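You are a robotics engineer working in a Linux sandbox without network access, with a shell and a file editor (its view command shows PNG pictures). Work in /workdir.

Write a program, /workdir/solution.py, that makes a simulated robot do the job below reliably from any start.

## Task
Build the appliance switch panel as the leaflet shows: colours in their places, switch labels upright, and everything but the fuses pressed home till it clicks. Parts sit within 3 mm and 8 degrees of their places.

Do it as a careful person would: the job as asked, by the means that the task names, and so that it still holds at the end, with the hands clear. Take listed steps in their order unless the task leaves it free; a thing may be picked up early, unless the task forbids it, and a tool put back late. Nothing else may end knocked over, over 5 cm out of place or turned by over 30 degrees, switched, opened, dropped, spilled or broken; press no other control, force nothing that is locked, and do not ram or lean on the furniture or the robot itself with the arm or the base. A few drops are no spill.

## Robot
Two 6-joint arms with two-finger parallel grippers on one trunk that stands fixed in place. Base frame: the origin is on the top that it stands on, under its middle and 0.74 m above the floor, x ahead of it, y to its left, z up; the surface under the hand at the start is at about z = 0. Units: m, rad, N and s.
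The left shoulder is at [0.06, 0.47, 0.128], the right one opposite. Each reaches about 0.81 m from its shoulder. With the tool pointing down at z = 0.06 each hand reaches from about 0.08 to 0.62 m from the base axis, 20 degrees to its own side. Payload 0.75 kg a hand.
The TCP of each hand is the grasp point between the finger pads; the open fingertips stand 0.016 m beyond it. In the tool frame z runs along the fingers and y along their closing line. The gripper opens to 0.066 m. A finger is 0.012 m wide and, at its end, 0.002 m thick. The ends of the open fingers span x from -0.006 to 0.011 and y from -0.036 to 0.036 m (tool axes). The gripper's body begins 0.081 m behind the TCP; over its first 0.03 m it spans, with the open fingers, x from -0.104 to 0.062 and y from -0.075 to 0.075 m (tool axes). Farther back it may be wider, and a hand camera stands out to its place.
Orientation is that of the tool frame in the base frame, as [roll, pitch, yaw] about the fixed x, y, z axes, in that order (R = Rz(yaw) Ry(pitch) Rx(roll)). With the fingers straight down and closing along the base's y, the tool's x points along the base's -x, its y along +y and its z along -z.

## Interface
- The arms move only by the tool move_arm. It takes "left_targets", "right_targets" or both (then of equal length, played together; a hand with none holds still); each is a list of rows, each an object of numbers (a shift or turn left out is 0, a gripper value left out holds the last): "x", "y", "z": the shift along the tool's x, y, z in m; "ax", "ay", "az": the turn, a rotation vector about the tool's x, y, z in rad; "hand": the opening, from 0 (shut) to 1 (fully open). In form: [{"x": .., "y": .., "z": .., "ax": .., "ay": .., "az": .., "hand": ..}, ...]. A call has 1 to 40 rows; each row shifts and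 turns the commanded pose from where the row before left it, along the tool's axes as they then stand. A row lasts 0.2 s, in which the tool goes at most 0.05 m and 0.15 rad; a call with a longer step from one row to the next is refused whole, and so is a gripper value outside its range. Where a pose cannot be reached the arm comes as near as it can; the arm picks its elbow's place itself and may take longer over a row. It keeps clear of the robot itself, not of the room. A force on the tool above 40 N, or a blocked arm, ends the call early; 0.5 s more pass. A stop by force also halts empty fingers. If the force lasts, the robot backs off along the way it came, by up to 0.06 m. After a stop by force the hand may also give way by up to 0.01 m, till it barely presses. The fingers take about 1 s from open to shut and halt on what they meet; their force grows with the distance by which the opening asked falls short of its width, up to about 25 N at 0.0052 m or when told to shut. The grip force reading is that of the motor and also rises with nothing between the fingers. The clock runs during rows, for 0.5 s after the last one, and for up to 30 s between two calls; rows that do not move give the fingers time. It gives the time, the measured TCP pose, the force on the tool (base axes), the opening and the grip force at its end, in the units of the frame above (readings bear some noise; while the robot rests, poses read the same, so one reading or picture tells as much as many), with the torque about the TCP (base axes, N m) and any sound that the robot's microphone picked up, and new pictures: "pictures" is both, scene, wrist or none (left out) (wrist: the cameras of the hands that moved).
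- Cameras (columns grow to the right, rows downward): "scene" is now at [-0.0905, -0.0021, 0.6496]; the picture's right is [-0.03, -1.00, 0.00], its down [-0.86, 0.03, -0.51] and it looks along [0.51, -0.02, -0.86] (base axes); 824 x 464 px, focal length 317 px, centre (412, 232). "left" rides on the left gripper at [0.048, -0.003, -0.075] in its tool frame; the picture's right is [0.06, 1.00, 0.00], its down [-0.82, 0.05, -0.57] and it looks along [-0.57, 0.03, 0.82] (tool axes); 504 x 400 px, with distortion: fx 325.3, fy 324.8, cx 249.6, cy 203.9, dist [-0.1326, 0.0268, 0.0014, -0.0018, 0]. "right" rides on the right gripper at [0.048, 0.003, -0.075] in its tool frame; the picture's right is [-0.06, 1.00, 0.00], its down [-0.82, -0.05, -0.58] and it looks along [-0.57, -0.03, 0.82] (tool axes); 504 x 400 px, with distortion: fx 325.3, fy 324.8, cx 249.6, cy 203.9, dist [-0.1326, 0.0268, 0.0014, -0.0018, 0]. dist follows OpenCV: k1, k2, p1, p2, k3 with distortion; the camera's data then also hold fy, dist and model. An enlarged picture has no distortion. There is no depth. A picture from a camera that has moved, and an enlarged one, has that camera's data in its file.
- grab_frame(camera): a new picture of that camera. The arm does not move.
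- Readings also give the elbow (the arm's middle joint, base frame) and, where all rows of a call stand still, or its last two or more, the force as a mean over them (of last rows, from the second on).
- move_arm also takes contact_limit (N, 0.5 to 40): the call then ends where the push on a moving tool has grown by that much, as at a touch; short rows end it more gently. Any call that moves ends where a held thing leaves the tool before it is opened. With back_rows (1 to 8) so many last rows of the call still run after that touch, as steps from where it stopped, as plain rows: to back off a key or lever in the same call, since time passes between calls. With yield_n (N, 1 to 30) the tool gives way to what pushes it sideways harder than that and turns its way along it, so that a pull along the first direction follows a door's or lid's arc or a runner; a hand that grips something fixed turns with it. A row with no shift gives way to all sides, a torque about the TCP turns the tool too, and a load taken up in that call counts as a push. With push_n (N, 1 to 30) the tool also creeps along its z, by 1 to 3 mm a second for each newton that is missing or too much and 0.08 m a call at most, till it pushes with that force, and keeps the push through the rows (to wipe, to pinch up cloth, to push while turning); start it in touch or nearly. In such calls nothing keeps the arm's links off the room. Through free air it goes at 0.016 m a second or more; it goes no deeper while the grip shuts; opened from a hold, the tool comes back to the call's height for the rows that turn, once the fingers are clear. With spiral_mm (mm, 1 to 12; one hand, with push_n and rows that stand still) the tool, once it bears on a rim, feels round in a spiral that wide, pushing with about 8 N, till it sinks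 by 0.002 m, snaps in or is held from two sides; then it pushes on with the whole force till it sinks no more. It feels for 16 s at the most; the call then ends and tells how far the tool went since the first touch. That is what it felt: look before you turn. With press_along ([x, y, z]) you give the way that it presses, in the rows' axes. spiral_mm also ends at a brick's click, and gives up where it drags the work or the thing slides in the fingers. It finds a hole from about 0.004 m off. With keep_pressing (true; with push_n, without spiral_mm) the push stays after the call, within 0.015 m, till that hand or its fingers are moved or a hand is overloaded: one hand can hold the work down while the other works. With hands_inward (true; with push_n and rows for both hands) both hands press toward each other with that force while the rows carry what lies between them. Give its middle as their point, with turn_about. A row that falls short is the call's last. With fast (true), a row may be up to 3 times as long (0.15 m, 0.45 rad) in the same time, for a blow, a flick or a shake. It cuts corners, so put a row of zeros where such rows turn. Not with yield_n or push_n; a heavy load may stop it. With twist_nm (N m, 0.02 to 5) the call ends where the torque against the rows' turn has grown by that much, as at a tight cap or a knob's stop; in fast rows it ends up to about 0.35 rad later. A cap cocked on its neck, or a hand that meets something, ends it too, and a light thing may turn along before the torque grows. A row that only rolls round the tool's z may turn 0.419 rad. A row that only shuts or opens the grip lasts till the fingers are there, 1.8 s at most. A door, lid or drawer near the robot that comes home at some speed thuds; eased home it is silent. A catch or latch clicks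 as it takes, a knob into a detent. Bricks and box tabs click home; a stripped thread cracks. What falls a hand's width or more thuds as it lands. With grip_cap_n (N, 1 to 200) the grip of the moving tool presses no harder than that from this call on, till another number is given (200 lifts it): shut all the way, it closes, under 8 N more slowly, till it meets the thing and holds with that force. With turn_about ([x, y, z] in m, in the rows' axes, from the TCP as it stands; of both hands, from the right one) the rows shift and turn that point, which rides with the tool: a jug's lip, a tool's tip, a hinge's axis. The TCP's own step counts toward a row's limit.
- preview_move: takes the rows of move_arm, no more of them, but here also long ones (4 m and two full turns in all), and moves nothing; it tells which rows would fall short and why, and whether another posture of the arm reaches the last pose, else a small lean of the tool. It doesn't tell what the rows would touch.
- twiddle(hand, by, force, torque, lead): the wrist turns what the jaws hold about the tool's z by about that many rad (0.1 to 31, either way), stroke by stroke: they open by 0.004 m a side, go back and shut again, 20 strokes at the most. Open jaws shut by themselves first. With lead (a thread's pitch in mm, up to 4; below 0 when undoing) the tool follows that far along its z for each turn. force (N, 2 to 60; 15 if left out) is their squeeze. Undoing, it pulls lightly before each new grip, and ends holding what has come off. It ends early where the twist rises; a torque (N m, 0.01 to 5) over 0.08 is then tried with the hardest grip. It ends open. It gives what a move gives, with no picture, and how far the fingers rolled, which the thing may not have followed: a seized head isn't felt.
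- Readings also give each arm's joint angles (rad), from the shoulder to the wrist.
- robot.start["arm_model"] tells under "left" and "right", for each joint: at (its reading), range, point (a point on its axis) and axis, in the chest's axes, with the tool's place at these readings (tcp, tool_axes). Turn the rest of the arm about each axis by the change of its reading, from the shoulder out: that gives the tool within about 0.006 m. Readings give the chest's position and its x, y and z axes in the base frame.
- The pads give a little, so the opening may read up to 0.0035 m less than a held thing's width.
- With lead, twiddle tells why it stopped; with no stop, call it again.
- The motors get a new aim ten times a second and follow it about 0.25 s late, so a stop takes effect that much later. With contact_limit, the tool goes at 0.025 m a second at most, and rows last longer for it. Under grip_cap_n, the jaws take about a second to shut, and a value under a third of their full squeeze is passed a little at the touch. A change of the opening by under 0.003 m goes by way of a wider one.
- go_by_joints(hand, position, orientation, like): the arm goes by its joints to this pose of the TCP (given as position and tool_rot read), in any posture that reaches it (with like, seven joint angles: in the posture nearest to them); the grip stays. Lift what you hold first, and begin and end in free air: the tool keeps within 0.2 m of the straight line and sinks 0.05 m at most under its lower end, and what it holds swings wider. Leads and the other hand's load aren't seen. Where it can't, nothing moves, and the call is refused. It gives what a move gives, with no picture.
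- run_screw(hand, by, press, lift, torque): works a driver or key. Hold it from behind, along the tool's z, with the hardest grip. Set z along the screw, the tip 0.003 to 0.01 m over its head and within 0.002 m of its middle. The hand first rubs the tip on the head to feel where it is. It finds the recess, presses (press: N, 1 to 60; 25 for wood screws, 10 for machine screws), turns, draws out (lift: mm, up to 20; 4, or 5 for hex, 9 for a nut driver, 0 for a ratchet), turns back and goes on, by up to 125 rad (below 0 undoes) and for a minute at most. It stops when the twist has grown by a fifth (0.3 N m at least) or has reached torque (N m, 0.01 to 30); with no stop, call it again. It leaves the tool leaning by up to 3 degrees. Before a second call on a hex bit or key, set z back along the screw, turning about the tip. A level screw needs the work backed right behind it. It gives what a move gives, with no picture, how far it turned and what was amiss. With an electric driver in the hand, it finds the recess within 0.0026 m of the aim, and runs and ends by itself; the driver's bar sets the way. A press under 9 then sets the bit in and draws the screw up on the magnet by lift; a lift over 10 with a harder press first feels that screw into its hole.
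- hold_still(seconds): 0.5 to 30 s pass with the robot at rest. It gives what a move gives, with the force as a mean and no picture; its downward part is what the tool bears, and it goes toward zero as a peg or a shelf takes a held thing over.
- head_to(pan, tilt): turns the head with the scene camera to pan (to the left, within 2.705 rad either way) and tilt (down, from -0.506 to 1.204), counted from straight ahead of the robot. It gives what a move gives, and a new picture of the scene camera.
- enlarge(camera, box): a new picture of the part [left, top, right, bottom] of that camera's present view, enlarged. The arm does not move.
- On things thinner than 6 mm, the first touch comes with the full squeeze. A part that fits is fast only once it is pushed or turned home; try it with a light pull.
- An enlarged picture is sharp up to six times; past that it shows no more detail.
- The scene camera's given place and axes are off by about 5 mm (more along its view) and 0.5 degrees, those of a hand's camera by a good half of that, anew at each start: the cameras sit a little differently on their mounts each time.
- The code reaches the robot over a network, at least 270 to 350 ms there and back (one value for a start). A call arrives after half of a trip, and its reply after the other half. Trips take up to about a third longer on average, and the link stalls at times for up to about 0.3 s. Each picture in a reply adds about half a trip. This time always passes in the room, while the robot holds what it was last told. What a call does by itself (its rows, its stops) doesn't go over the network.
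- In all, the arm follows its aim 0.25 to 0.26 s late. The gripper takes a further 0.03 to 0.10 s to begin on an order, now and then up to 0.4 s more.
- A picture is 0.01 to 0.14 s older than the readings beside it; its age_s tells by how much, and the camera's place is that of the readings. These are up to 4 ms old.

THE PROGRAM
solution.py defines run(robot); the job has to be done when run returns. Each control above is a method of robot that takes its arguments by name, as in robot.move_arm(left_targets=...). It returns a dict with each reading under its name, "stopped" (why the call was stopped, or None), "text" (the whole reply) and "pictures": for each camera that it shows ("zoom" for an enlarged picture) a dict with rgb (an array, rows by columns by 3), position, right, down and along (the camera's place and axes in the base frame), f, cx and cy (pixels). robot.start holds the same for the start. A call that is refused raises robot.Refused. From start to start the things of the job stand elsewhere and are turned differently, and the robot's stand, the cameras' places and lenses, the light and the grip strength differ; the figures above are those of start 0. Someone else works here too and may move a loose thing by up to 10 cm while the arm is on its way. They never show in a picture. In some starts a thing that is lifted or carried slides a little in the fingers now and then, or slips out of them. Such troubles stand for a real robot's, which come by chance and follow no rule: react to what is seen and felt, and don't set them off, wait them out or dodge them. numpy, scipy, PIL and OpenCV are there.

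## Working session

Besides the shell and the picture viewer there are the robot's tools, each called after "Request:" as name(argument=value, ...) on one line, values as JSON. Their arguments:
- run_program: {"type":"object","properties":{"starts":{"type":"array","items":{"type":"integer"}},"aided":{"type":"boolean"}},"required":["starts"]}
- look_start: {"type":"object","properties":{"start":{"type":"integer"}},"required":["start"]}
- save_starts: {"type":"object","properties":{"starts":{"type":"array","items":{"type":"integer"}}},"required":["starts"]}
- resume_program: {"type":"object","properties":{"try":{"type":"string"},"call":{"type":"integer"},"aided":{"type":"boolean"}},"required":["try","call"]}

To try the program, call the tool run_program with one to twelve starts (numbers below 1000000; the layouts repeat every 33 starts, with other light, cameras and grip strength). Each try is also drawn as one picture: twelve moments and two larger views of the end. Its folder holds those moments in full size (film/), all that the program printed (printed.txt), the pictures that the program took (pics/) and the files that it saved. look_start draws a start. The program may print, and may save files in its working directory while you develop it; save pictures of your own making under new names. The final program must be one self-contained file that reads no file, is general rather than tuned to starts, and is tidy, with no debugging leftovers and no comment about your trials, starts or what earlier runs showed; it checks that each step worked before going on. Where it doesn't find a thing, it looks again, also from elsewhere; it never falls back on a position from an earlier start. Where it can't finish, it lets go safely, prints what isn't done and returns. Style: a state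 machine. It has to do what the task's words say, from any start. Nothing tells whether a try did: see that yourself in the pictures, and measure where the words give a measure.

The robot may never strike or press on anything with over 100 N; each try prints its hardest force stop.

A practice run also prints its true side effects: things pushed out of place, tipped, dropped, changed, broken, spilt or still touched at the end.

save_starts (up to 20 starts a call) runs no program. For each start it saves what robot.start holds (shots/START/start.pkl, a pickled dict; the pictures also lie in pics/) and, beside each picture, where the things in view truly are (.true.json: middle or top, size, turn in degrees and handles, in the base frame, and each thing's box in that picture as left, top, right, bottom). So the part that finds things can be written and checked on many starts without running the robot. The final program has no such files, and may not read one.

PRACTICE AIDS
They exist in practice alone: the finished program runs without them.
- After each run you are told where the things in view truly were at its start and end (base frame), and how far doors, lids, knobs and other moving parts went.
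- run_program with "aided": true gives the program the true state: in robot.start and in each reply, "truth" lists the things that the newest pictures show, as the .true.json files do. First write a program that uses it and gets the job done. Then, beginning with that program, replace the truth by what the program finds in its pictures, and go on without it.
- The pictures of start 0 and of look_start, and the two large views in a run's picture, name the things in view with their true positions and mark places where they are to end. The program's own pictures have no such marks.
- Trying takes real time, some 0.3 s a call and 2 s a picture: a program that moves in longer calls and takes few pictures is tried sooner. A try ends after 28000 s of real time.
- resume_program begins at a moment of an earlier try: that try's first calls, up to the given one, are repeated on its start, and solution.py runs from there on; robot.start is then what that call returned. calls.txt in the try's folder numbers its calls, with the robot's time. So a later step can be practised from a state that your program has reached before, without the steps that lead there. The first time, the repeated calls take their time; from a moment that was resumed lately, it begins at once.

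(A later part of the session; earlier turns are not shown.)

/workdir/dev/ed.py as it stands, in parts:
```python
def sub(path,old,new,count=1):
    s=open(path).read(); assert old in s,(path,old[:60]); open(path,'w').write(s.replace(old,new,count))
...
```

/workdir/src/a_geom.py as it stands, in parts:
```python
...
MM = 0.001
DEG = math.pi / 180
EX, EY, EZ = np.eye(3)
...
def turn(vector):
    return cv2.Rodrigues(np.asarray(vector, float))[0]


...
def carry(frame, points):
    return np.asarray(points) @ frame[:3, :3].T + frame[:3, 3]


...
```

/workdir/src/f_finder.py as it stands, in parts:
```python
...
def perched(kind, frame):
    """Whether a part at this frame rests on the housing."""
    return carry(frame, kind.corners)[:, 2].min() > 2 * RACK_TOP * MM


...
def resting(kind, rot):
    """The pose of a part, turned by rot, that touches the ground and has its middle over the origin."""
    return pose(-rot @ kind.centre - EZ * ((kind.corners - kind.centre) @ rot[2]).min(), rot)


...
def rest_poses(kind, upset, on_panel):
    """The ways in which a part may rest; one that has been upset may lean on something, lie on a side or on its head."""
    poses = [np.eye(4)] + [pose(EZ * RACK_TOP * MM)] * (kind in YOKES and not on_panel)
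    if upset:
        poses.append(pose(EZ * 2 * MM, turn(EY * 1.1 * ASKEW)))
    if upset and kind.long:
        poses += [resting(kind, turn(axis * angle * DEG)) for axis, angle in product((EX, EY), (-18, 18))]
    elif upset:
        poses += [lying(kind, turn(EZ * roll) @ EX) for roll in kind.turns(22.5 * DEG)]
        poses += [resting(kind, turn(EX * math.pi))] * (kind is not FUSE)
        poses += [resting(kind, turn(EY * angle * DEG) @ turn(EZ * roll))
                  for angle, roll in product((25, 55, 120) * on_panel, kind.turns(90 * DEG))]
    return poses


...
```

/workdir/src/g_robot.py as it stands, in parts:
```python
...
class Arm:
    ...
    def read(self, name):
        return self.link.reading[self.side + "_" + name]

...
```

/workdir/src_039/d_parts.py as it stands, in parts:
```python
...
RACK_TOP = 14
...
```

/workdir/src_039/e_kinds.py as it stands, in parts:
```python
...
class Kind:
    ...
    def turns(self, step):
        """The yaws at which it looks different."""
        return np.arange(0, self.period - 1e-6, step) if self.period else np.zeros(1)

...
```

Request:
run_program(starts=[20,21,22,23,24,25,26,27,28,29,30,31])

```text
start 20: the program ran to its end; ended at 1942 s after 868 calls; force stops 0; side effects: none; picture: runs/039_start20/film.png
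truly, at the start (base frame, m): brown fuse middle [0.342, -0.45, 0.019], turned 3.0 degrees; black fuse middle [0.479, -0.182, 0.019], turned 98.0 degrees; brown fuse middle [0.216, -0.392, 0.019], turned -63.0 degrees; red fuse middle [0.502, -0.544, 0.019], turned 48.0 degrees; fuse yoke middle [0.365, 0.135, 0.018], turned -90.0 degrees; fuse cover middle [0.416, -0.562, 0.007], turned 117.0 degrees; switch yoke middle [0.285, 0.135, 0.018], turned -90.0 degrees; switch cover middle [0.259, -0.307, 0.007], turned 10.0 degrees; orange oven switch middle [0.55, -0.013, 0.02], turned -90.0 degrees; orange fuse barrel middle [0.415, 0.331, 0.021], turned 119.0 degrees; fuse cap middle [0.441, -0.214, 0.01], turned 156.0 degrees; blue fridge switch middle [0.558, -0.108, 0.02], turned 7.0 degrees; blue fuse barrel middle [0.182, 0.384, 0.021], turned -56.0 degrees; fuse cap middle [0.205, -0.18, 0.01], turned 111.0 degrees; green washer switch middle [0.122, 0.008, 0.02], turned 43.0 degrees; green fuse barrel middle [0.133, 0.178, 0.021], turned 94.0 degrees
truly, at the end (base frame, m): fuse yoke middle [0.377, -0.1, 0.056], turned -90.0 degrees; fuse cover middle [0.377, -0.1, 0.059], turned -90.0 degrees; switch yoke middle [0.303, -0.1, 0.056], turned -90.0 degrees; switch cover middle [0.303, -0.1, 0.059], turned 90.0 degrees; orange oven switch middle [0.303, -0.055, 0.058], turned -90.0 degrees; orange fuse barrel middle [0.377, -0.055, 0.059], turned 79.0 degrees; fuse cap middle [0.377, -0.115, 0.084], turned 111.0 degrees; blue fridge switch middle [0.303, -0.085, 0.058], turned -90.0 degrees; blue fuse barrel middle [0.377, -0.085, 0.059], turned 96.0 degrees; fuse cap middle [0.377, -0.085, 0.084], turned 121.0 degrees; green washer switch middle [0.303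, -0.115, 0.058], turned -90.0 degrees; green fuse barrel middle [0.377, -0.115, 0.059], turned 51.0 degrees; fuse cap middle [0.377, -0.055, 0.084], turned 97.0 degrees; yellow hood switch middle [0.303, -0.145, 0.058], turned -90.0 degrees; yellow fuse barrel middle [0.377, -0.145, 0.059], turned 62.0 degrees; fuse cap middle [0.377, -0.145, 0.086], turned -37.0 degrees
The panel is built.

start 21: the program ran to its end; ended at 2116 s after 984 calls; force stops 0; side effects: none; picture: runs/039_start21/film.png
truly, at the start (base frame, m): brown fuse middle [0.5, -0.302, 0.019], turned -163.0 degrees; black fuse middle [0.043, -0.102, 0.019], turned -178.0 degrees; brown fuse middle [0.478, -0.133, 0.019], turned -128.0 degrees; red fuse middle [0.444, -0.429, 0.019], turned 144.0 degrees; fuse yoke middle [0.315, 0.185, 0.018], turned -90.0 degrees; fuse cover middle [0.319, -0.389, 0.007], turned -94.0 degrees; switch yoke middle [0.235, 0.185, 0.018], turned -90.0 degrees; switch cover middle [0.231, -0.241, 0.007], turned -82.0 degrees; orange oven switch middle [0.038, 0.117, 0.02], turned 20.0 degrees; orange fuse barrel middle [0.302, 0.301, 0.021], turned -110.0 degrees; fuse cap middle [0.202, -0.395, 0.01], turned -6.0 degrees; blue fridge switch middle [0.363, 0.385, 0.02], turned 157.0 degrees; blue fuse barrel middle [0.522, 0.271, 0.021], turned -29.0 degrees; fuse cap middle [0.077, -0.231, 0.01], turned 42.0 degrees; green washer switch middle [0.286, 0.428, 0.02], turned 123.0 degrees; green fuse barrel middle [0.281, 0.375, 0.021], turned -21.0 degrees
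truly, at the end (base frame, m): brown fuse middle [0.327, -0.065, 0.072], turned -127.0 degrees; brown fuse middle [0.327, -0.005, 0.072], turned -127.0 degrees; red fuse middle [0.327, -0.095, 0.072], turned -156.0 degrees; fuse yoke middle [0.327, -0.05, 0.056], turned -90.0 degrees; fuse cover middle [0.327, -0.05, 0.059], turned -90.0 degrees; switch yoke middle [0.253, -0.05, 0.056], turned -90.0 degrees; switch cover middle [0.253, -0.05, 0.059], turned -90.0 degrees; orange oven switch middle [0.253, -0.005, 0.058], turned -90.0 degrees; fuse cap middle [0.327, -0.065, 0.086], turned 24.0 degrees; blue fridge switch middle [0.253, -0.035, 0.058], turned -90.0 degrees; blue fuse barrel middle [0.327, -0.035, 0.059], turned -56.0 degrees; fuse cap middle [0.327, -0.095, 0.086], turned 15.0 degrees; green washer switch middle [0.253, -0.065, 0.058], turned -90.0 degrees; green fuse barrel middle [0.327, -0.065, 0.059], turned -4.0 degrees; fuse cap middle [0.327, -0.035, 0.084], turned 59.0 degrees; yellow hood switch middle [0.253, -0.095, 0.058], turned -90.0 degrees
The panel is built.

start 22: the program ran to its end; ended at 802 s after 310 calls; force stops 0; side effects: none; picture: runs/039_start22/film.png
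truly, at the start (base frame, m): brown fuse middle [0.228, 0.0, 0.019], turned -18.0 degrees; black fuse middle [0.511, -0.057, 0.019], turned 83.0 degrees; brown fuse middle [0.53, -0.156, 0.019], turned -63.0 degrees; red fuse middle [0.071, -0.342, 0.019], turned -40.0 degrees; fuse yoke middle [0.356, 0.135, 0.018], turned -86.0 degrees; fuse cover middle [0.306, -0.295, 0.007], turned -63.0 degrees; switch yoke middle [0.285, 0.135, 0.018], turned -90.0 degrees; switch cover middle [0.082, -0.205, 0.007], turned 94.0 degrees; orange oven switch middle [0.084, 0.031, 0.02], turned -77.0 degrees; orange fuse barrel middle [0.424, 0.026, 0.021], turned 123.0 degrees; fuse cap middle [0.509, -0.261, 0.01], turned 65.0 degrees; blue fridge switch middle [0.453, -0.137, 0.02], turned 47.0 degrees; blue fuse barrel middle [0.514, 0.208, 0.021], turned 123.0 degrees; fuse cap middle [0.285, -0.61, 0.01], turned 140.0 degrees; green washer switch middle [0.352, 0.252, 0.02], turned -165.0 degrees; green fuse barrel middle [0.212, 0.3, 0.021], turned -165.0 degrees
truly, at the end (base frame, m): brown fuse middle [0.228, 0.0, 0.019], turned -18.0 degrees; black fuse middle [0.511, -0.057, 0.019], turned 83.0 degrees; brown fuse middle [0.53, -0.156, 0.019], turned -63.0 degrees; red fuse middle [0.071, -0.342, 0.019], turned -40.0 degrees; fuse yoke middle [0.377, -0.1, 0.056], turned -90.0 degrees; fuse cover middle [0.306, -0.295, 0.007], turned -63.0 degrees; switch yoke middle [0.303, -0.1, 0.056], turned -90.0 degrees; switch cover middle [0.082, -0.205, 0.007], turned 94.0 degrees; orange oven switch middle [0.084, 0.031, 0.02], turned -77.0 degrees; orange fuse barrel middle [0.424, 0.026, 0.021], turned 123.0 degrees; fuse cap middle [0.509, -0.261, 0.01], turned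 65.0 degrees; blue fridge switch middle [0.303, -0.085, 0.058], turned -90.0 degrees; blue fuse barrel middle [0.514, 0.208, 0.021], turned 123.0 degrees; fuse cap middle [0.285, -0.61, 0.01], turned 140.0 degrees; green washer switch middle [0.303, -0.115, 0.058], turned -90.0 degrees; green fuse barrel middle [0.212, 0.3, 0.021], turned -165.0 degrees
Trouble in the state approach: TypeError("can't multiply sequence by non-int of type 'numpy.bool'")
Trouble in the state approach: TypeError("can't multiply sequence by non-int of type 'numpy.bool'")
Trouble in the state approach: TypeError("can't multiply sequence by non-int of type 'numpy.bool'")
Trouble in the state approach: TypeError("can't multiply sequence by non-int of type 'numpy.bool'")
Trouble in the state approach: TypeError("can't multiply sequence by non-int of type 'numpy.bool'")
Trouble in the state approach: TypeError("can't multiply sequence by non-int of type 'numpy.bool'")
Not done: the orange switch for place 1.
Not done: the orange barrel for place 1.
Not done: the blue barrel for place 2.
Not done: the green barrel for place 3.
Not done: the yellow barrel for place 4.
Not done: the white switch cover.
Not done: the white fuse cover.
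Not done: the brown fuse for place 1.
Not done: the black fuse for place 2.
Not done: the brown fuse for place 3.
Not done: the red fuse for place 4.
Not done: the black cap for place 1.
Not done: the black cap for place 4.
Not done: the black cap for place 2.
Not done: the black cap for place 3.

start 23: the program ran to its end; ended at 923 s after 371 calls; force stops 0; side effects: none; picture: runs/039_start23/film.png
truly, at the start (base frame, m): brown fuse middle [0.111, -0.233, 0.019], turned 139.0 degrees; black fuse middle [0.465, 0.08, 0.019], turned 167.0 degrees; brown fuse middle [0.147, -0.287, 0.019], turned -127.0 degrees; red fuse middle [0.46, -0.116, 0.019], turned -49.0 degrees; fuse yoke middle [0.365, 0.235, 0.018], turned -90.0 degrees; fuse cover middle [0.593, -0.39, 0.007], turned -6.0 degrees; switch yoke middle [0.285, 0.235, 0.018], turned -90.0 degrees; switch cover middle [0.37, -0.431, 0.007], turned 93.0 degrees; orange oven switch middle [0.137, 0.312, 0.02], turned -31.0 degrees; orange fuse barrel middle [0.556, 0.211, 0.021], turned -40.0 degrees; fuse cap middle [0.262, -0.17, 0.01], turned 108.0 degrees; blue fridge switch middle [0.519, -0.051, 0.02], turned 28.0 degrees; blue fuse barrel middle [0.478, 0.273, 0.021], turned 150.0 degrees; fuse cap middle [0.064, -0.325, 0.01], turned -150.0 degrees; green washer switch middle [0.551, 0.153, 0.02], turned 134.0 degrees; green fuse barrel middle [0.495, 0.323, 0.021], turned 162.0 degrees
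truly, at the end (base frame, m): brown fuse middle [0.111, -0.233, 0.019], turned 139.0 degrees; black fuse middle [0.465, 0.08, 0.019], turned 167.0 degrees; brown fuse middle [0.147, -0.287, 0.019], turned -127.0 degrees; red fuse middle [0.46, -0.116, 0.019], turned -49.0 degrees; fuse yoke middle [0.377, 0.0, 0.056], turned -90.0 degrees; fuse cover middle [0.593, -0.39, 0.007], turned -6.0 degrees; switch yoke middle [0.303, 0.0, 0.056], turned -90.0 degrees; switch cover middle [0.37, -0.431, 0.007], turned 93.0 degrees; orange oven switch middle [0.303, 0.045, 0.058], turned -90.0 degrees; orange fuse barrel middle [0.556, 0.211, 0.021], turned -40.0 degrees; fuse cap middle [0.262, -0.17, 0.01], turned 108.0 degrees; blue fridge switch middle [0.303, 0.015, 0.058], turned -90.0 degrees; blue fuse barrel middle [0.478, 0.273, 0.021], turned 150.0 degrees; fuse cap middle [0.064, -0.325, 0.01], turned -150.0 degrees; green washer switch middle [0.303, -0.015, 0.058], turned -90.0 degrees; green fuse barrel middle [0.495, 0.323, 0.021], turned 162.0 degrees
Trouble in the state approach: TypeError("can't multiply sequence by non-int of type 'numpy.bool'")
Trouble in the state approach: TypeError("can't multiply sequence by non-int of type 'numpy.bool'")
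Trouble in the state approach: TypeError("can't multiply sequence by non-int of type 'numpy.bool'")
Trouble in the state approach: TypeError("can't multiply sequence by non-int of type 'numpy.bool'")
Trouble in the state approach: TypeError("can't multiply sequence by non-int of type 'numpy.bool'")
Trouble in the state approach: TypeError("can't multiply sequence by non-int of type 'numpy.bool'")
Not done: the yellow switch for place 4.
Not done: the orange barrel for place 1.
Not done: the blue barrel for place 2.
Not done: the green barrel for place 3.
Not done: the yellow barrel for place 4.
Not done: the white switch cover.
Not done: the white fuse cover.
Not done: the brown fuse for place 1.
Not done: the black fuse for place 2.
Not done: the brown fuse for place 3.
Not done: the red fuse for place 4.
Not done: the black cap for place 1.
Not done: the black cap for place 4.
Not done: the black cap for place 2.
Not done: the black cap for place 3.

start 24: the program ran to its end; ended at 2071 s after 925 calls; force stops 0; side effects: none; picture: runs/039_start24/film.png
truly, at the start (base frame, m): brown fuse middle [0.255, -0.422, 0.019], turned -70.0 degrees; black fuse middle [0.498, -0.266, 0.019], turned -118.0 degrees; brown fuse middle [0.441, -0.374, 0.019], turned -80.0 degrees; red fuse middle [0.387, -0.471, 0.019], turned -98.0 degrees; fuse yoke middle [0.303, 0.135, 0.018], turned -89.0 degrees; fuse cover middle [0.309, -0.316, 0.007], turned -85.0 degrees; switch yoke middle [0.235, 0.124, 0.018], turned -90.0 degrees; switch cover middle [0.101, -0.22, 0.007], turned -88.0 degrees; orange oven switch middle [0.431, 0.298, 0.02], turned -169.0 degrees; orange fuse barrel middle [0.171, 0.038, 0.021], turned -112.0 degrees; fuse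 cap middle [0.236, -0.57, 0.01], turned 142.0 degrees; blue fridge switch middle [0.489, 0.032, 0.02], turned -85.0 degrees; blue fuse barrel middle [0.526, 0.328, 0.021], turned 160.0 degrees; fuse cap middle [0.076, -0.339, 0.01], turned 91.0 degrees; green washer switch middle [0.396, 0.113, 0.02], turned 109.0 degrees; green fuse barrel middle [0.439, -0.02, 0.021], turned -103.0 degrees
truly, at the end (base frame, m): brown fuse middle [0.327, -0.055, 0.072], turned -46.0 degrees; red fuse middle [0.327, -0.145, 0.072], turned -56.0 degrees; fuse yoke middle [0.327, -0.1, 0.056], turned -90.0 degrees; fuse cover middle [0.327, -0.1, 0.059], turned -90.0 degrees; switch yoke middle [0.253, -0.1, 0.056], turned -90.0 degrees; switch cover middle [0.253, -0.1, 0.059], turned -90.0 degrees; orange oven switch middle [0.253, -0.055, 0.058], turned -90.0 degrees; fuse cap middle [0.327, -0.145, 0.084], turned -147.0 degrees; blue fridge switch middle [0.253, -0.085, 0.058], turned -91.0 degrees; fuse cap middle [0.327, -0.115, 0.084], turned 105.0 degrees; green washer switch middle [0.253, -0.115, 0.058], turned -90.0 degrees; green fuse barrel middle [0.327, -0.115, 0.059], turned -93.0 degrees; fuse cap middle [0.327, -0.085, 0.084], turned 13.0 degrees; yellow hood switch middle [0.253, -0.145, 0.058], turned -90.0 degrees; yellow fuse barrel middle [0.327, -0.145, 0.059], turned 93.0 degrees; fuse cap middle [0.327, -0.055, 0.084], turned -82.0 degrees
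The panel is built.

start 25: the program ran to its end; ended at 807 s after 301 calls; force stops 0; side effects: none; picture: runs/039_start25/film.png
truly, at the start (base frame, m): brown fuse middle [0.396, -0.211, 0.019], turned -130.0 degrees; black fuse middle [0.125, -0.244, 0.019], turned 16.0 degrees; brown fuse middle [0.15, -0.157, 0.019], turned 54.0 degrees; red fuse middle [0.5, -0.439, 0.019], turned -172.0 degrees; fuse yoke middle [0.315, 0.085, 0.018], turned -90.0 degrees; fuse cover middle [0.48, -0.301, 0.007], turned 89.0 degrees; switch yoke middle [0.235, 0.085, 0.018], turned -90.0 degrees; switch cover middle [0.217, -0.326, 0.007], turned -9.0 degrees; orange oven switch middle [0.182, 0.328, 0.02], turned 93.0 degrees; orange fuse barrel middle [0.383, 0.246, 0.021], turned 158.0 degrees; fuse cap middle [0.304, -0.635, 0.01], turned -152.0 degrees; blue fridge switch middle [0.496, -0.139, 0.02], turned -117.0 degrees; blue fuse barrel middle [0.405, 0.314, 0.021], turned 152.0 degrees; fuse cap middle [0.249, -0.474, 0.01], turned -42.0 degrees; green washer switch middle [0.4, 0.083, 0.02], turned 69.0 degrees; green fuse barrel middle [0.168, 0.108, 0.021], turned 134.0 degrees
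truly, at the end (base frame, m): brown fuse middle [0.396, -0.211, 0.019], turned -130.0 degrees; black fuse middle [0.125, -0.244, 0.019], turned 16.0 degrees; brown fuse middle [0.15, -0.157, 0.019], turned 54.0 degrees; red fuse middle [0.5, -0.439, 0.019], turned -172.0 degrees; fuse yoke middle [0.327, -0.15, 0.056], turned -90.0 degrees; fuse cover middle [0.48, -0.301, 0.007], turned 89.0 degrees; switch yoke middle [0.253, -0.15, 0.056], turned -90.0 degrees; switch cover middle [0.217, -0.326, 0.007], turned -9.0 degrees; orange oven switch middle [0.253, -0.105, 0.058], turned -90.0 degrees; orange fuse barrel middle [0.383, 0.246, 0.021], turned 158.0 degrees; fuse cap middle [0.304, -0.635, 0.01], turned -152.0 degrees; blue fridge switch middle [0.253, -0.135, 0.058], turned -90.0 degrees; blue fuse barrel middle [0.405, 0.314, 0.021], turned 152.0 degrees; fuse cap middle [0.249, -0.474, 0.01], turned -42.0 degrees; green washer switch middle [0.253, -0.172, 0.07], turned -90.0 degrees; green fuse barrel middle [0.168, 0.108, 0.021], turned 134.0 degrees
Trouble in the state approach: TypeError("can't multiply sequence by non-int of type 'numpy.bool'")
Trouble in the state approach: TypeError("can't multiply sequence by non-int of type 'numpy.bool'")
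Trouble in the state approach: TypeError("can't multiply sequence by non-int of type 'numpy.bool'")
Trouble in the state approach: TypeError("can't multiply sequence by non-int of type 'numpy.bool'")
Trouble in the state approach: TypeError("can't multiply sequence by non-int of type 'numpy.bool'")
Trouble in the state approach: TypeError("can't multiply sequence by non-int of type 'numpy.bool'")
Not done: the green switch for place 3.
Not done: the yellow switch for place 4.
Not done: the orange barrel for place 1.
Not done: the blue barrel for place 2.
Not done: the green barrel for place 3.
Not done: the yellow barrel for place 4.
Not done: the white switch cover.
Not done: the white fuse cover.
Not done: the brown fuse for place 1.
Not done: the black fuse for place 2.
Not done: the brown fuse for place 3.
Not done: the red fuse for place 4.
Not done: the black cap for place 1.
Not done: the black cap for place 4.
Not done: the black cap for place 2.
Not done: the black cap for place 3.

start 26: the program ran to its end; ended at 1569 s after 608 calls; force stops 0; side effects: none; picture: runs/039_start26/film.png
truly, at the start (base frame, m): brown fuse middle [0.365, -0.062, 0.019], turned -119.0 degrees; black fuse middle [0.276, -0.498, 0.019], turned 0.0 degrees; brown fuse middle [0.337, -0.165, 0.019], turned -128.0 degrees; red fuse middle [0.417, -0.5, 0.019], turned 177.0 degrees; fuse yoke middle [0.265, 0.085, 0.018], turned -90.0 degrees; fuse cover middle [0.085, -0.138, 0.007], turned -63.0 degrees; switch yoke middle [0.185, 0.085, 0.018], turned -90.0 degrees; switch cover middle [0.061, -0.326, 0.007], turned -160.0 degrees; orange oven switch middle [0.501, 0.159, 0.02], turned 165.0 degrees; orange fuse barrel middle [0.29, 0.222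, 0.021], turned -104.0 degrees; fuse cap middle [0.316, -0.542, 0.01], turned -26.0 degrees; blue fridge switch middle [0.216, 0.238, 0.02], turned -68.0 degrees; blue fuse barrel middle [0.323, -0.028, 0.021], turned -1.0 degrees; fuse cap middle [0.438, -0.175, 0.01], turned -169.0 degrees; green washer switch middle [0.397, 0.109, 0.02], turned 89.0 degrees; green fuse barrel middle [0.24, 0.31, 0.021], turned 158.0 degrees
truly, at the end (base frame, m): brown fuse middle [0.365, -0.062, 0.019], turned -119.0 degrees; black fuse middle [0.276, -0.498, 0.019], turned 0.0 degrees; brown fuse middle [0.337, -0.165, 0.019], turned -128.0 degrees; red fuse middle [0.417, -0.5, 0.019], turned 177.0 degrees; fuse cover middle [0.277, -0.15, 0.059], turned -90.0 degrees; switch yoke middle [0.203, -0.15, 0.056], turned -90.0 degrees; switch cover middle [0.061, -0.326, 0.007], turned -160.0 degrees; orange oven switch middle [0.203, -0.105, 0.058], turned -90.0 degrees; orange fuse barrel middle [0.277, -0.105, 0.059], turned -136.0 degrees; fuse cap middle [0.316, -0.542, 0.01], turned -26.0 degrees; blue fridge switch middle [0.203, -0.135, 0.058], turned -90.0 degrees; blue fuse barrel middle [0.277, -0.135, 0.059], turned 1.0 degrees; fuse cap middle [0.438, -0.175, 0.01], turned -169.0 degrees; green washer switch middle [0.203, -0.165, 0.058], turned -90.0 degrees; green fuse barrel middle [0.277, -0.165, 0.059], turned 57.0 degrees; fuse cap middle [0.393, -0.311, 0.01], turned -123.0 degrees
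Not done: the white switch cover.
Not done: the brown fuse for place 1.
Not done: the black fuse for place 2.
Not done: the brown fuse for place 3.
Not done: the red fuse for place 4.
Not done: the black cap for place 1.
Not done: the black cap for place 4.
Not done: the black cap for place 2.
Not done: the black cap for place 3.

start 27: the program ran to its end; ended at 3161 s after 1454 calls; force stops 0; side effects: none; picture: runs/039_start27/film.png
truly, at the start (base frame, m): brown fuse middle [0.326, -0.387, 0.019], turned -3.0 degrees; black fuse middle [0.17, -0.227, 0.019], turned 126.0 degrees; brown fuse middle [0.6, -0.321, 0.019], turned -144.0 degrees; red fuse middle [0.483, -0.038, 0.019], turned 58.0 degrees; fuse yoke middle [0.365, 0.235, 0.018], turned -90.0 degrees; fuse cover middle [0.348, -0.231, 0.007], turned 68.0 degrees; switch yoke middle [0.296, 0.235, 0.018], turned -88.0 degrees; switch cover middle [0.179, -0.025, 0.007], turned 66.0 degrees; orange oven switch middle [0.491, 0.096, 0.02], turned -87.0 degrees; orange fuse barrel middle [0.328, 0.399, 0.021], turned -2.0 degrees; fuse cap middle [0.447, -0.102, 0.01], turned 35.0 degrees; blue fridge switch middle [0.515, 0.227, 0.02], turned -141.0 degrees; blue fuse barrel middle [0.181, 0.322, 0.021], turned -79.0 degrees; fuse cap middle [0.485, -0.191, 0.01], turned 52.0 degrees; green washer switch middle [0.437, 0.368, 0.02], turned 151.0 degrees; green fuse barrel middle [0.645, 0.242, 0.021], turned -25.0 degrees
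truly, at the end (base frame, m): fuse cover middle [0.377, 0.0, 0.059], turned 90.0 degrees; switch cover middle [0.303, 0.0, 0.059], turned 90.0 degrees; orange oven switch middle [0.303, 0.045, 0.058], turned -90.0 degrees; orange fuse barrel middle [0.377, 0.045, 0.059], turned -45.0 degrees; fuse cap middle [0.377, -0.015, 0.084], turned -63.0 degrees; blue fridge switch middle [0.303, 0.015, 0.058], turned -90.0 degrees; blue fuse barrel middle [0.377, 0.015, 0.059], turned -8.0 degrees; fuse cap middle [0.377, -0.045, 0.084], turned 74.0 degrees; green washer switch middle [0.303, -0.015, 0.058], turned -90.0 degrees; green fuse barrel middle [0.377, -0.015, 0.059], turned -73.0 degrees; fuse cap middle [0.377, 0.015, 0.084], turned 132.0 degrees; yellow hood switch middle [0.303, -0.045, 0.058], turned -90.0 degrees; yellow fuse barrel middle [0.377, -0.045, 0.059], turned 104.0 degrees; fuse cap middle [0.377, 0.045, 0.084], turned 103.0 degrees
The panel is built.

start 28: the program ran to its end; ended at 2099 s after 926 calls; force stops 0; side effects: none; picture: runs/039_start28/film.png
truly, at the start (base frame, m): brown fuse middle [0.438, 0.084, 0.019], turned 171.0 degrees; black fuse middle [0.313, -0.21, 0.019], turned 88.0 degrees; brown fuse middle [0.466, -0.324, 0.019], turned -131.0 degrees; red fuse middle [0.524, 0.031, 0.019], turned 29.0 degrees; fuse yoke middle [0.365, 0.335, 0.018], turned -90.0 degrees; fuse cover middle [0.353, -0.11, 0.007], turned -88.0 degrees; switch yoke middle [0.285, 0.335, 0.018], turned -90.0 degrees; switch cover middle [0.138, -0.284, 0.007], turned 179.0 degrees; orange oven switch middle [0.509, 0.15, 0.02], turned 24.0 degrees; orange fuse barrel middle [0.215, 0.194, 0.021], turned -106.0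 degrees; fuse cap middle [0.507, -0.142, 0.01], turned -87.0 degrees; blue fridge switch middle [0.36, 0.47, 0.02], turned 34.0 degrees; blue fuse barrel middle [0.208, 0.47, 0.021], turned 98.0 degrees; fuse cap middle [0.243, -0.075, 0.01], turned 99.0 degrees; green washer switch middle [0.431, 0.529, 0.02], turned 168.0 degrees; green fuse barrel middle [0.319, 0.557, 0.021], turned 115.0 degrees
truly, at the end (base frame, m): fuse cover middle [0.377, 0.1, 0.059], turned -90.0 degrees; switch cover middle [0.303, 0.1, 0.059], turned 90.0 degrees; orange oven switch middle [0.303, 0.145, 0.058], turned -90.0 degrees; orange fuse barrel middle [0.377, 0.145, 0.059], turned -90.0 degrees; fuse cap middle [0.377, 0.085, 0.084], turned -46.0 degrees; blue fridge switch middle [0.303, 0.115, 0.058], turned -90.0 degrees; blue fuse barrel middle [0.377, 0.115, 0.059], turned 12.0 degrees; fuse cap middle [0.377, 0.145, 0.086], turned 121.0 degrees; green washer switch middle [0.303, 0.085, 0.058], turned -90.0 degrees; green fuse barrel middle [0.377, 0.085, 0.059], turned 45.0 degrees; fuse cap middle [0.377, 0.055, 0.084], turned 17.0 degrees; yellow hood switch middle [0.303, 0.055, 0.058], turned -90.0 degrees; yellow fuse barrel middle [0.377, 0.055, 0.059], turned 175.0 degrees; fuse cap middle [0.377, 0.115, 0.084], turned -157.0 degrees
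The panel is built.

start 29: the program ran to its end; ended at 1338 s after 522 calls; force stops 0; side effects: none; picture: runs/039_start29/film.png
truly, at the start (base frame, m): brown fuse middle [0.489, -0.148, 0.019], turned 20.0 degrees; black fuse middle [0.509, -0.317, 0.019], turned 34.0 degrees; brown fuse middle [0.387, -0.127, 0.019], turned -26.0 degrees; red fuse middle [0.221, -0.433, 0.019], turned 171.0 degrees; fuse yoke middle [0.315, 0.135, 0.018], turned -90.0 degrees; fuse cover middle [0.239, -0.579, 0.007], turned 11.0 degrees; switch yoke middle [0.235, 0.135, 0.018], turned -90.0 degrees; switch cover middle [0.109, -0.341, 0.007], turned -178.0 degrees; orange oven switch middle [0.413, -0.033, 0.02], turned 13.0 degrees; orange fuse barrel middle [0.176, 0.022, 0.021], turned -22.0 degrees; fuse cap middle [0.545, -0.358, 0.01], turned 144.0 degrees; blue fridge switch middle [0.256, 0.401, 0.02], turned 17.0 degrees; blue fuse barrel middle [0.056, 0.318, 0.021], turned -173.0 degrees; fuse cap middle [0.467, -0.431, 0.01], turned 29.0 degrees; green washer switch middle [0.367, 0.297, 0.02], turned -96.0 degrees; green fuse barrel middle [0.278, 0.33, 0.021], turned 171.0 degrees
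truly, at the end (base frame, m): brown fuse middle [0.489, -0.148, 0.019], turned 20.0 degrees; black fuse middle [0.509, -0.317, 0.019], turned 34.0 degrees; red fuse middle [0.221, -0.433, 0.019], turned 171.0 degrees; fuse cover middle [0.327, -0.1, 0.059], turned 90.0 degrees; switch yoke middle [0.253, -0.1, 0.056], turned -90.0 degrees; switch cover middle [0.109, -0.341, 0.007], turned -178.0 degrees; orange oven switch middle [0.253, -0.055, 0.058], turned -90.0 degrees; orange fuse barrel middle [0.327, -0.055, 0.059], turned -33.0 degrees; fuse cap middle [0.545, -0.358, 0.01], turned 144.0 degrees; blue fridge switch middle [0.253, -0.085, 0.058], turned -90.0 degrees; blue fuse barrel middle [0.327, -0.085, 0.059], turned -20.0 degrees; fuse cap middle [0.467, -0.431, 0.01], turned 29.0 degrees; green washer switch middle [0.253, -0.115, 0.058], turned -90.0 degrees; green fuse barrel middle [0.327, -0.115, 0.059], turned -169.0 degrees; fuse cap middle [0.403, -0.518, 0.01], turned 15.0 degrees; yellow hood switch middle [0.253, -0.145, 0.058], turned -90.0 degrees
Not done: the white switch cover.
Not done: the brown fuse for place 1.
Not done: the black fuse for place 2.
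Not done: the brown fuse for place 3.
Not done: the red fuse for place 4.
Not done: the black cap for place 1.
Not done: the black cap for place 4.
Not done: the black cap for place 2.
Not done: the black cap for place 3.

start 30: the program ran to its end; ended at 2063 s after 896 calls; force stops 0; side effects: none; picture: runs/039_start30/film.png
truly, at the start (base frame, m): brown fuse middle [0.532, -0.471, 0.019], turned 37.0 degrees; black fuse middle [0.508, -0.141, 0.019], turned -165.0 degrees; brown fuse middle [0.466, -0.259, 0.019], turned -143.0 degrees; red fuse middle [0.476, -0.156, 0.019], turned -139.0 degrees; fuse yoke middle [0.365, 0.185, 0.018], turned -90.0 degrees; fuse cover middle [0.192, -0.107, 0.007], turned 117.0 degrees; switch yoke middle [0.286, 0.172, 0.018], turned -89.0 degrees; switch cover middle [0.354, -0.261, 0.007], turned 103.0 degrees; orange oven switch middle [0.555, 0.409, 0.02], turned -58.0 degrees; orange fuse barrel middle [0.305, 0.285, 0.021], turned 133.0 degrees; fuse cap middle [0.065, -0.273, 0.01], turned 116.0 degrees; blue fridge switch middle [0.242, 0.403, 0.02], turned -126.0 degrees; blue fuse barrel middle [0.304, 0.424, 0.021], turned -26.0 degrees; fuse cap middle [0.248, -0.291, 0.01], turned -80.0 degrees; green washer switch middle [0.388, 0.434, 0.02], turned -122.0 degrees; green fuse barrel middle [0.54, 0.248, 0.021], turned 76.0 degrees
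truly, at the end (base frame, m): brown fuse middle [0.377, -0.005, 0.072], turned 78.0 degrees; black fuse middle [0.377, -0.035, 0.072], turned -143.0 degrees; brown fuse middle [0.377, -0.065, 0.072], turned -124.0 degrees; red fuse middle [0.377, -0.095, 0.072], turned -132.0 degrees; fuse yoke middle [0.377, -0.05, 0.056], turned -90.0 degrees; fuse cover middle [0.377, -0.05, 0.059], turned 90.0 degrees; switch yoke middle [0.303, -0.05, 0.056], turned -90.0 degrees; switch cover middle [0.303, -0.05, 0.059], turned 90.0 degrees; orange oven switch middle [0.303, -0.005, 0.058], turned -90.0 degrees; fuse cap middle [0.377, -0.065, 0.084], turned 98.0 degrees; blue fridge switch middle [0.303, -0.035, 0.058], turned -90.0 degrees; fuse cap middle [0.377, -0.095, 0.084], turned -83.0 degrees; green washer switch middle [0.303, -0.065, 0.058], turned -90.0 degrees; green fuse barrel middle [0.377, -0.065, 0.059], turned 45.0 degrees; fuse cap middle [0.377, -0.005, 0.084], turned -64.0 degrees; yellow hood switch middle [0.303, -0.095, 0.058], turned -90.0 degrees
The panel is built.

start 31: the program ran to its end; ended at 1997 s after 886 calls; force stops 0; side effects: none; picture: runs/039_start31/film.png
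truly, at the start (base frame, m): brown fuse middle [0.294, -0.482, 0.019], turned 171.0 degrees; black fuse middle [0.483, -0.415, 0.019], turned 22.0 degrees; brown fuse middle [0.326, -0.318, 0.019], turned 40.0 degrees; red fuse middle [0.223, -0.021, 0.019], turned 96.0 degrees; fuse yoke middle [0.365, 0.135, 0.018], turned -90.0 degrees; fuse cover middle [0.386, -0.354, 0.007], turned -90.0 degrees; switch yoke middle [0.285, 0.135, 0.018], turned -90.0 degrees; switch cover middle [0.13, -0.226, 0.007], turned 145.0 degrees; orange oven switch middle [0.064, 0.084, 0.02], turned -129.0 degrees; orange fuse barrel middle [0.214, 0.374, 0.021], turned 62.0 degrees; fuse cap middle [0.412, -0.518, 0.01], turned -145.0 degrees; blue fridge switch middle [0.303, 0.259, 0.02], turned 174.0 degrees; blue fuse barrel middle [0.552, -0.083, 0.021], turned 17.0 degrees; fuse cap middle [0.593, -0.387, 0.01], turned -154.0 degrees; green washer switch middle [0.119, -0.067, 0.02], turned 178.0 degrees; green fuse barrel middle [0.434, 0.166, 0.021], turned -108.0 degrees
truly, at the end (base frame, m): brown fuse middle [0.377, -0.115, 0.072], turned -153.0 degrees; red fuse middle [0.377, -0.145, 0.072], turned 67.0 degrees; fuse cover middle [0.377, -0.1, 0.059], turned -90.0 degrees; switch cover middle [0.303, -0.1, 0.059], turned 90.0 degrees; orange oven switch middle [0.303, -0.055, 0.058], turned -90.0 degrees; fuse cap middle [0.377, -0.145, 0.084], turned -88.0 degrees; blue fridge switch middle [0.303, -0.085, 0.058], turned -90.0 degrees; fuse cap middle [0.377, -0.085, 0.086], turned -92.0 degrees; green washer switch middle [0.303, -0.115, 0.058], turned -90.0 degrees; fuse cap middle [0.377, -0.115, 0.084], turned 90.0 degrees; yellow hood switch middle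 [0.303, -0.145, 0.058], turned -90.0 degrees; yellow fuse barrel middle [0.377, -0.145, 0.059], turned -106.0 degrees; fuse cap middle [0.377, -0.055, 0.084], turned 41.0 degrees
The panel is built.
```

```bash
cd /workdir; python3 - <<'EOF'
exec(open('/workdir/dev/ed.py').read())
sub(F,"    return carry(frame, kind.corners)[:, 2].min() > 2 * RACK_TOP * MM","    return bool(carry(frame, kind.corners)[:, 2].min() > 2 * RACK_TOP * MM)")
sub(F,'''        poses += [resting(kind, turn(EY * angle * DEG) @ turn(EZ * roll))
                  for angle, roll in product((25, 55, 120) * on_panel, kind.turns(90 * DEG))]
''','''    if upset and on_panel and not kind.long:
        poses += [resting(kind, turn(EY * angle * DEG) @ turn(EZ * roll))
                  for angle, roll in product((25, 55, 120), kind.turns(90 * DEG))]
''')
EOF
ls runs/039_start29 runs/039_start29/pics | head -20; ls runs/039_start29/pics | wc -l; tail -75 runs/039_start29/calls.txt | cut -c1-110 | awk 'NR%1==0' | grep -v enlarge | head -50; cat src/b_kin.py
```

```text
runs/039_start29:
calls.txt
film
film.png
pics
printed.txt
solution.py

runs/039_start29/pics:
000_left.json
000_left.png
000_right.json
000_right.png
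000_scene.json
000_scene.png
007_scene.json
007_scene.png
008_zoom.json
008_zoom.png
009_left.json
444
448 1034.8 s move_arm
449 1036.3 s move_arm
450 1037.8 s move_arm
451 1039.3 s move_arm
452 1040.7 s move_arm
453 1043.8 s move_arm
454 1045.7 s move_arm
455 1047.4 s move_arm
456 1049.0 s move_arm
457 1056.6 s move_arm
464 1061.8 s preview_move
465 1062.3 s preview_move
466 1070.0 s move_arm
467 1073.0 s move_arm
468 1080.6 s move_arm
469 1090.0 s move_arm
470 1091.0 s move_arm
471 1094.4 s move_arm
472 1097.1 s move_arm
473 1104.3 s move_arm
474 1111.4 s move_arm
475 1114.4 s move_arm
476 1122.3 s move_arm
477 1124.5 s move_arm
478 1127.9 s move_arm
479 1132.7 s move_arm
480 1135.7 s move_arm
481 1141.7 s move_arm
482 1149.0 s move_arm
483 1151.9 s move_arm
484 1155.3 s move_arm
485 1159.5 s move_arm
486 1162.2 s move_arm
487 1164.5 s move_arm
488 1167.8 s move_arm
489 1171.3 s move_arm
490 1175.0 s move_arm
491 1181.0 s move_arm
492 1188.3 s move_arm
493 1192.0 s move_arm
494 1195.3 s move_arm
495 1198.7 s move_arm
496 1202.1 s move_arm
497 1205.3 s move_arm
498 1208.3 s move_arm
499 1211.2 s move_arm
500 1214.6 s move_arm
501 1220.4 s move_arm
502 1228.0 s move_arm
503 1232.4 s move_arm
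# ---------------------------------------------------------------- arm geometry

UPPER, CRANK, FORE, HAND = 0.300, 0.060, 0.300, 0.200
DOWN = np.diag([-1.0, 1.0, -1.0])


def tool_rot(yaw, tilt=0.0):
    """Fingers down with the camera looking toward yaw; tilt swings the fingertips that way."""
    return turn(EZ * yaw) @ turn(-EY * tilt) @ DOWN


def links(shoulder, joints):
    """The tool's frame, and a point and the axis of each of the six joints."""
    frame, points, axes = pose(shoulder), [], []
    steps = ((0, 0, 0), (0, 0, 0), (CRANK, 0, UPPER), (0, 0, FORE), (0, 0, 0), (0, 0, 0))
    for step, axis, angle in zip(steps, (EZ, EY, EY, EZ, EY, EZ), joints):
        frame = frame @ pose(step, turn(axis * angle))
        points.append(frame[:3, 3])
        axes.append(frame[:3, :3] @ axis)
    return frame @ pose(EZ * HAND), np.array(points), np.array(axes)


def jacobian(shoulder, joints, point=None):
    tool, points, axes = links(shoulder, joints)
    point = tool[:3, 3] if point is None else point
    return np.vstack([np.cross(axes, point - points).T, axes.T])


def solve_joints(shoulder, tool, roll=0.0, stretch=False):
    """The elbow-up joints for a tool frame, the last one nearest to roll. Out of reach: None, or stretched to it."""
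    wrist = tool[:3, 3] - HAND * tool[:3, 2] - shoulder
    upper, span = math.hypot(UPPER, CRANK), norm(wrist)
    if not stretch and not 0.02 < span < upper + FORE:
        return None
    span = min(max(span, 0.02), upper + FORE - 1e-6)
    waist = math.atan2(wrist[1], wrist[0])
    slope = math.atan2(math.hypot(*wrist[:2]), wrist[2])
    lift = slope - math.acos((upper ** 2 + span ** 2 - FORE ** 2) / (2 * upper * span)) - math.atan2(CRANK, UPPER)
    fore = slope + math.acos((FORE ** 2 + span ** 2 - upper ** 2) / (2 * FORE * span))
    rest = (turn(EZ * waist) @ turn(EY * fore)).T @ tool[:3, :3]
    last = math.atan2(rest[2, 1], -rest[2, 0])
    return np.array([waist, lift, fore - lift, math.atan2(rest[1, 2], rest[0, 2]),
                     math.acos(np.clip(rest[2, 2], -1, 1)), roll + wrap(last - roll)])


dev/NOTES.md:42:(02:25) applied: quick shoulder lift for caps (spring_off), pecks instead of rubs for fuse/cap (all 13 insertion pops in 031 were rubs), berth for long parts (4 cover pivots were contact with own turret), ghosts, recover state. dev/pops.py, pv.py, fr.py (finder regression, 10 s/start
```

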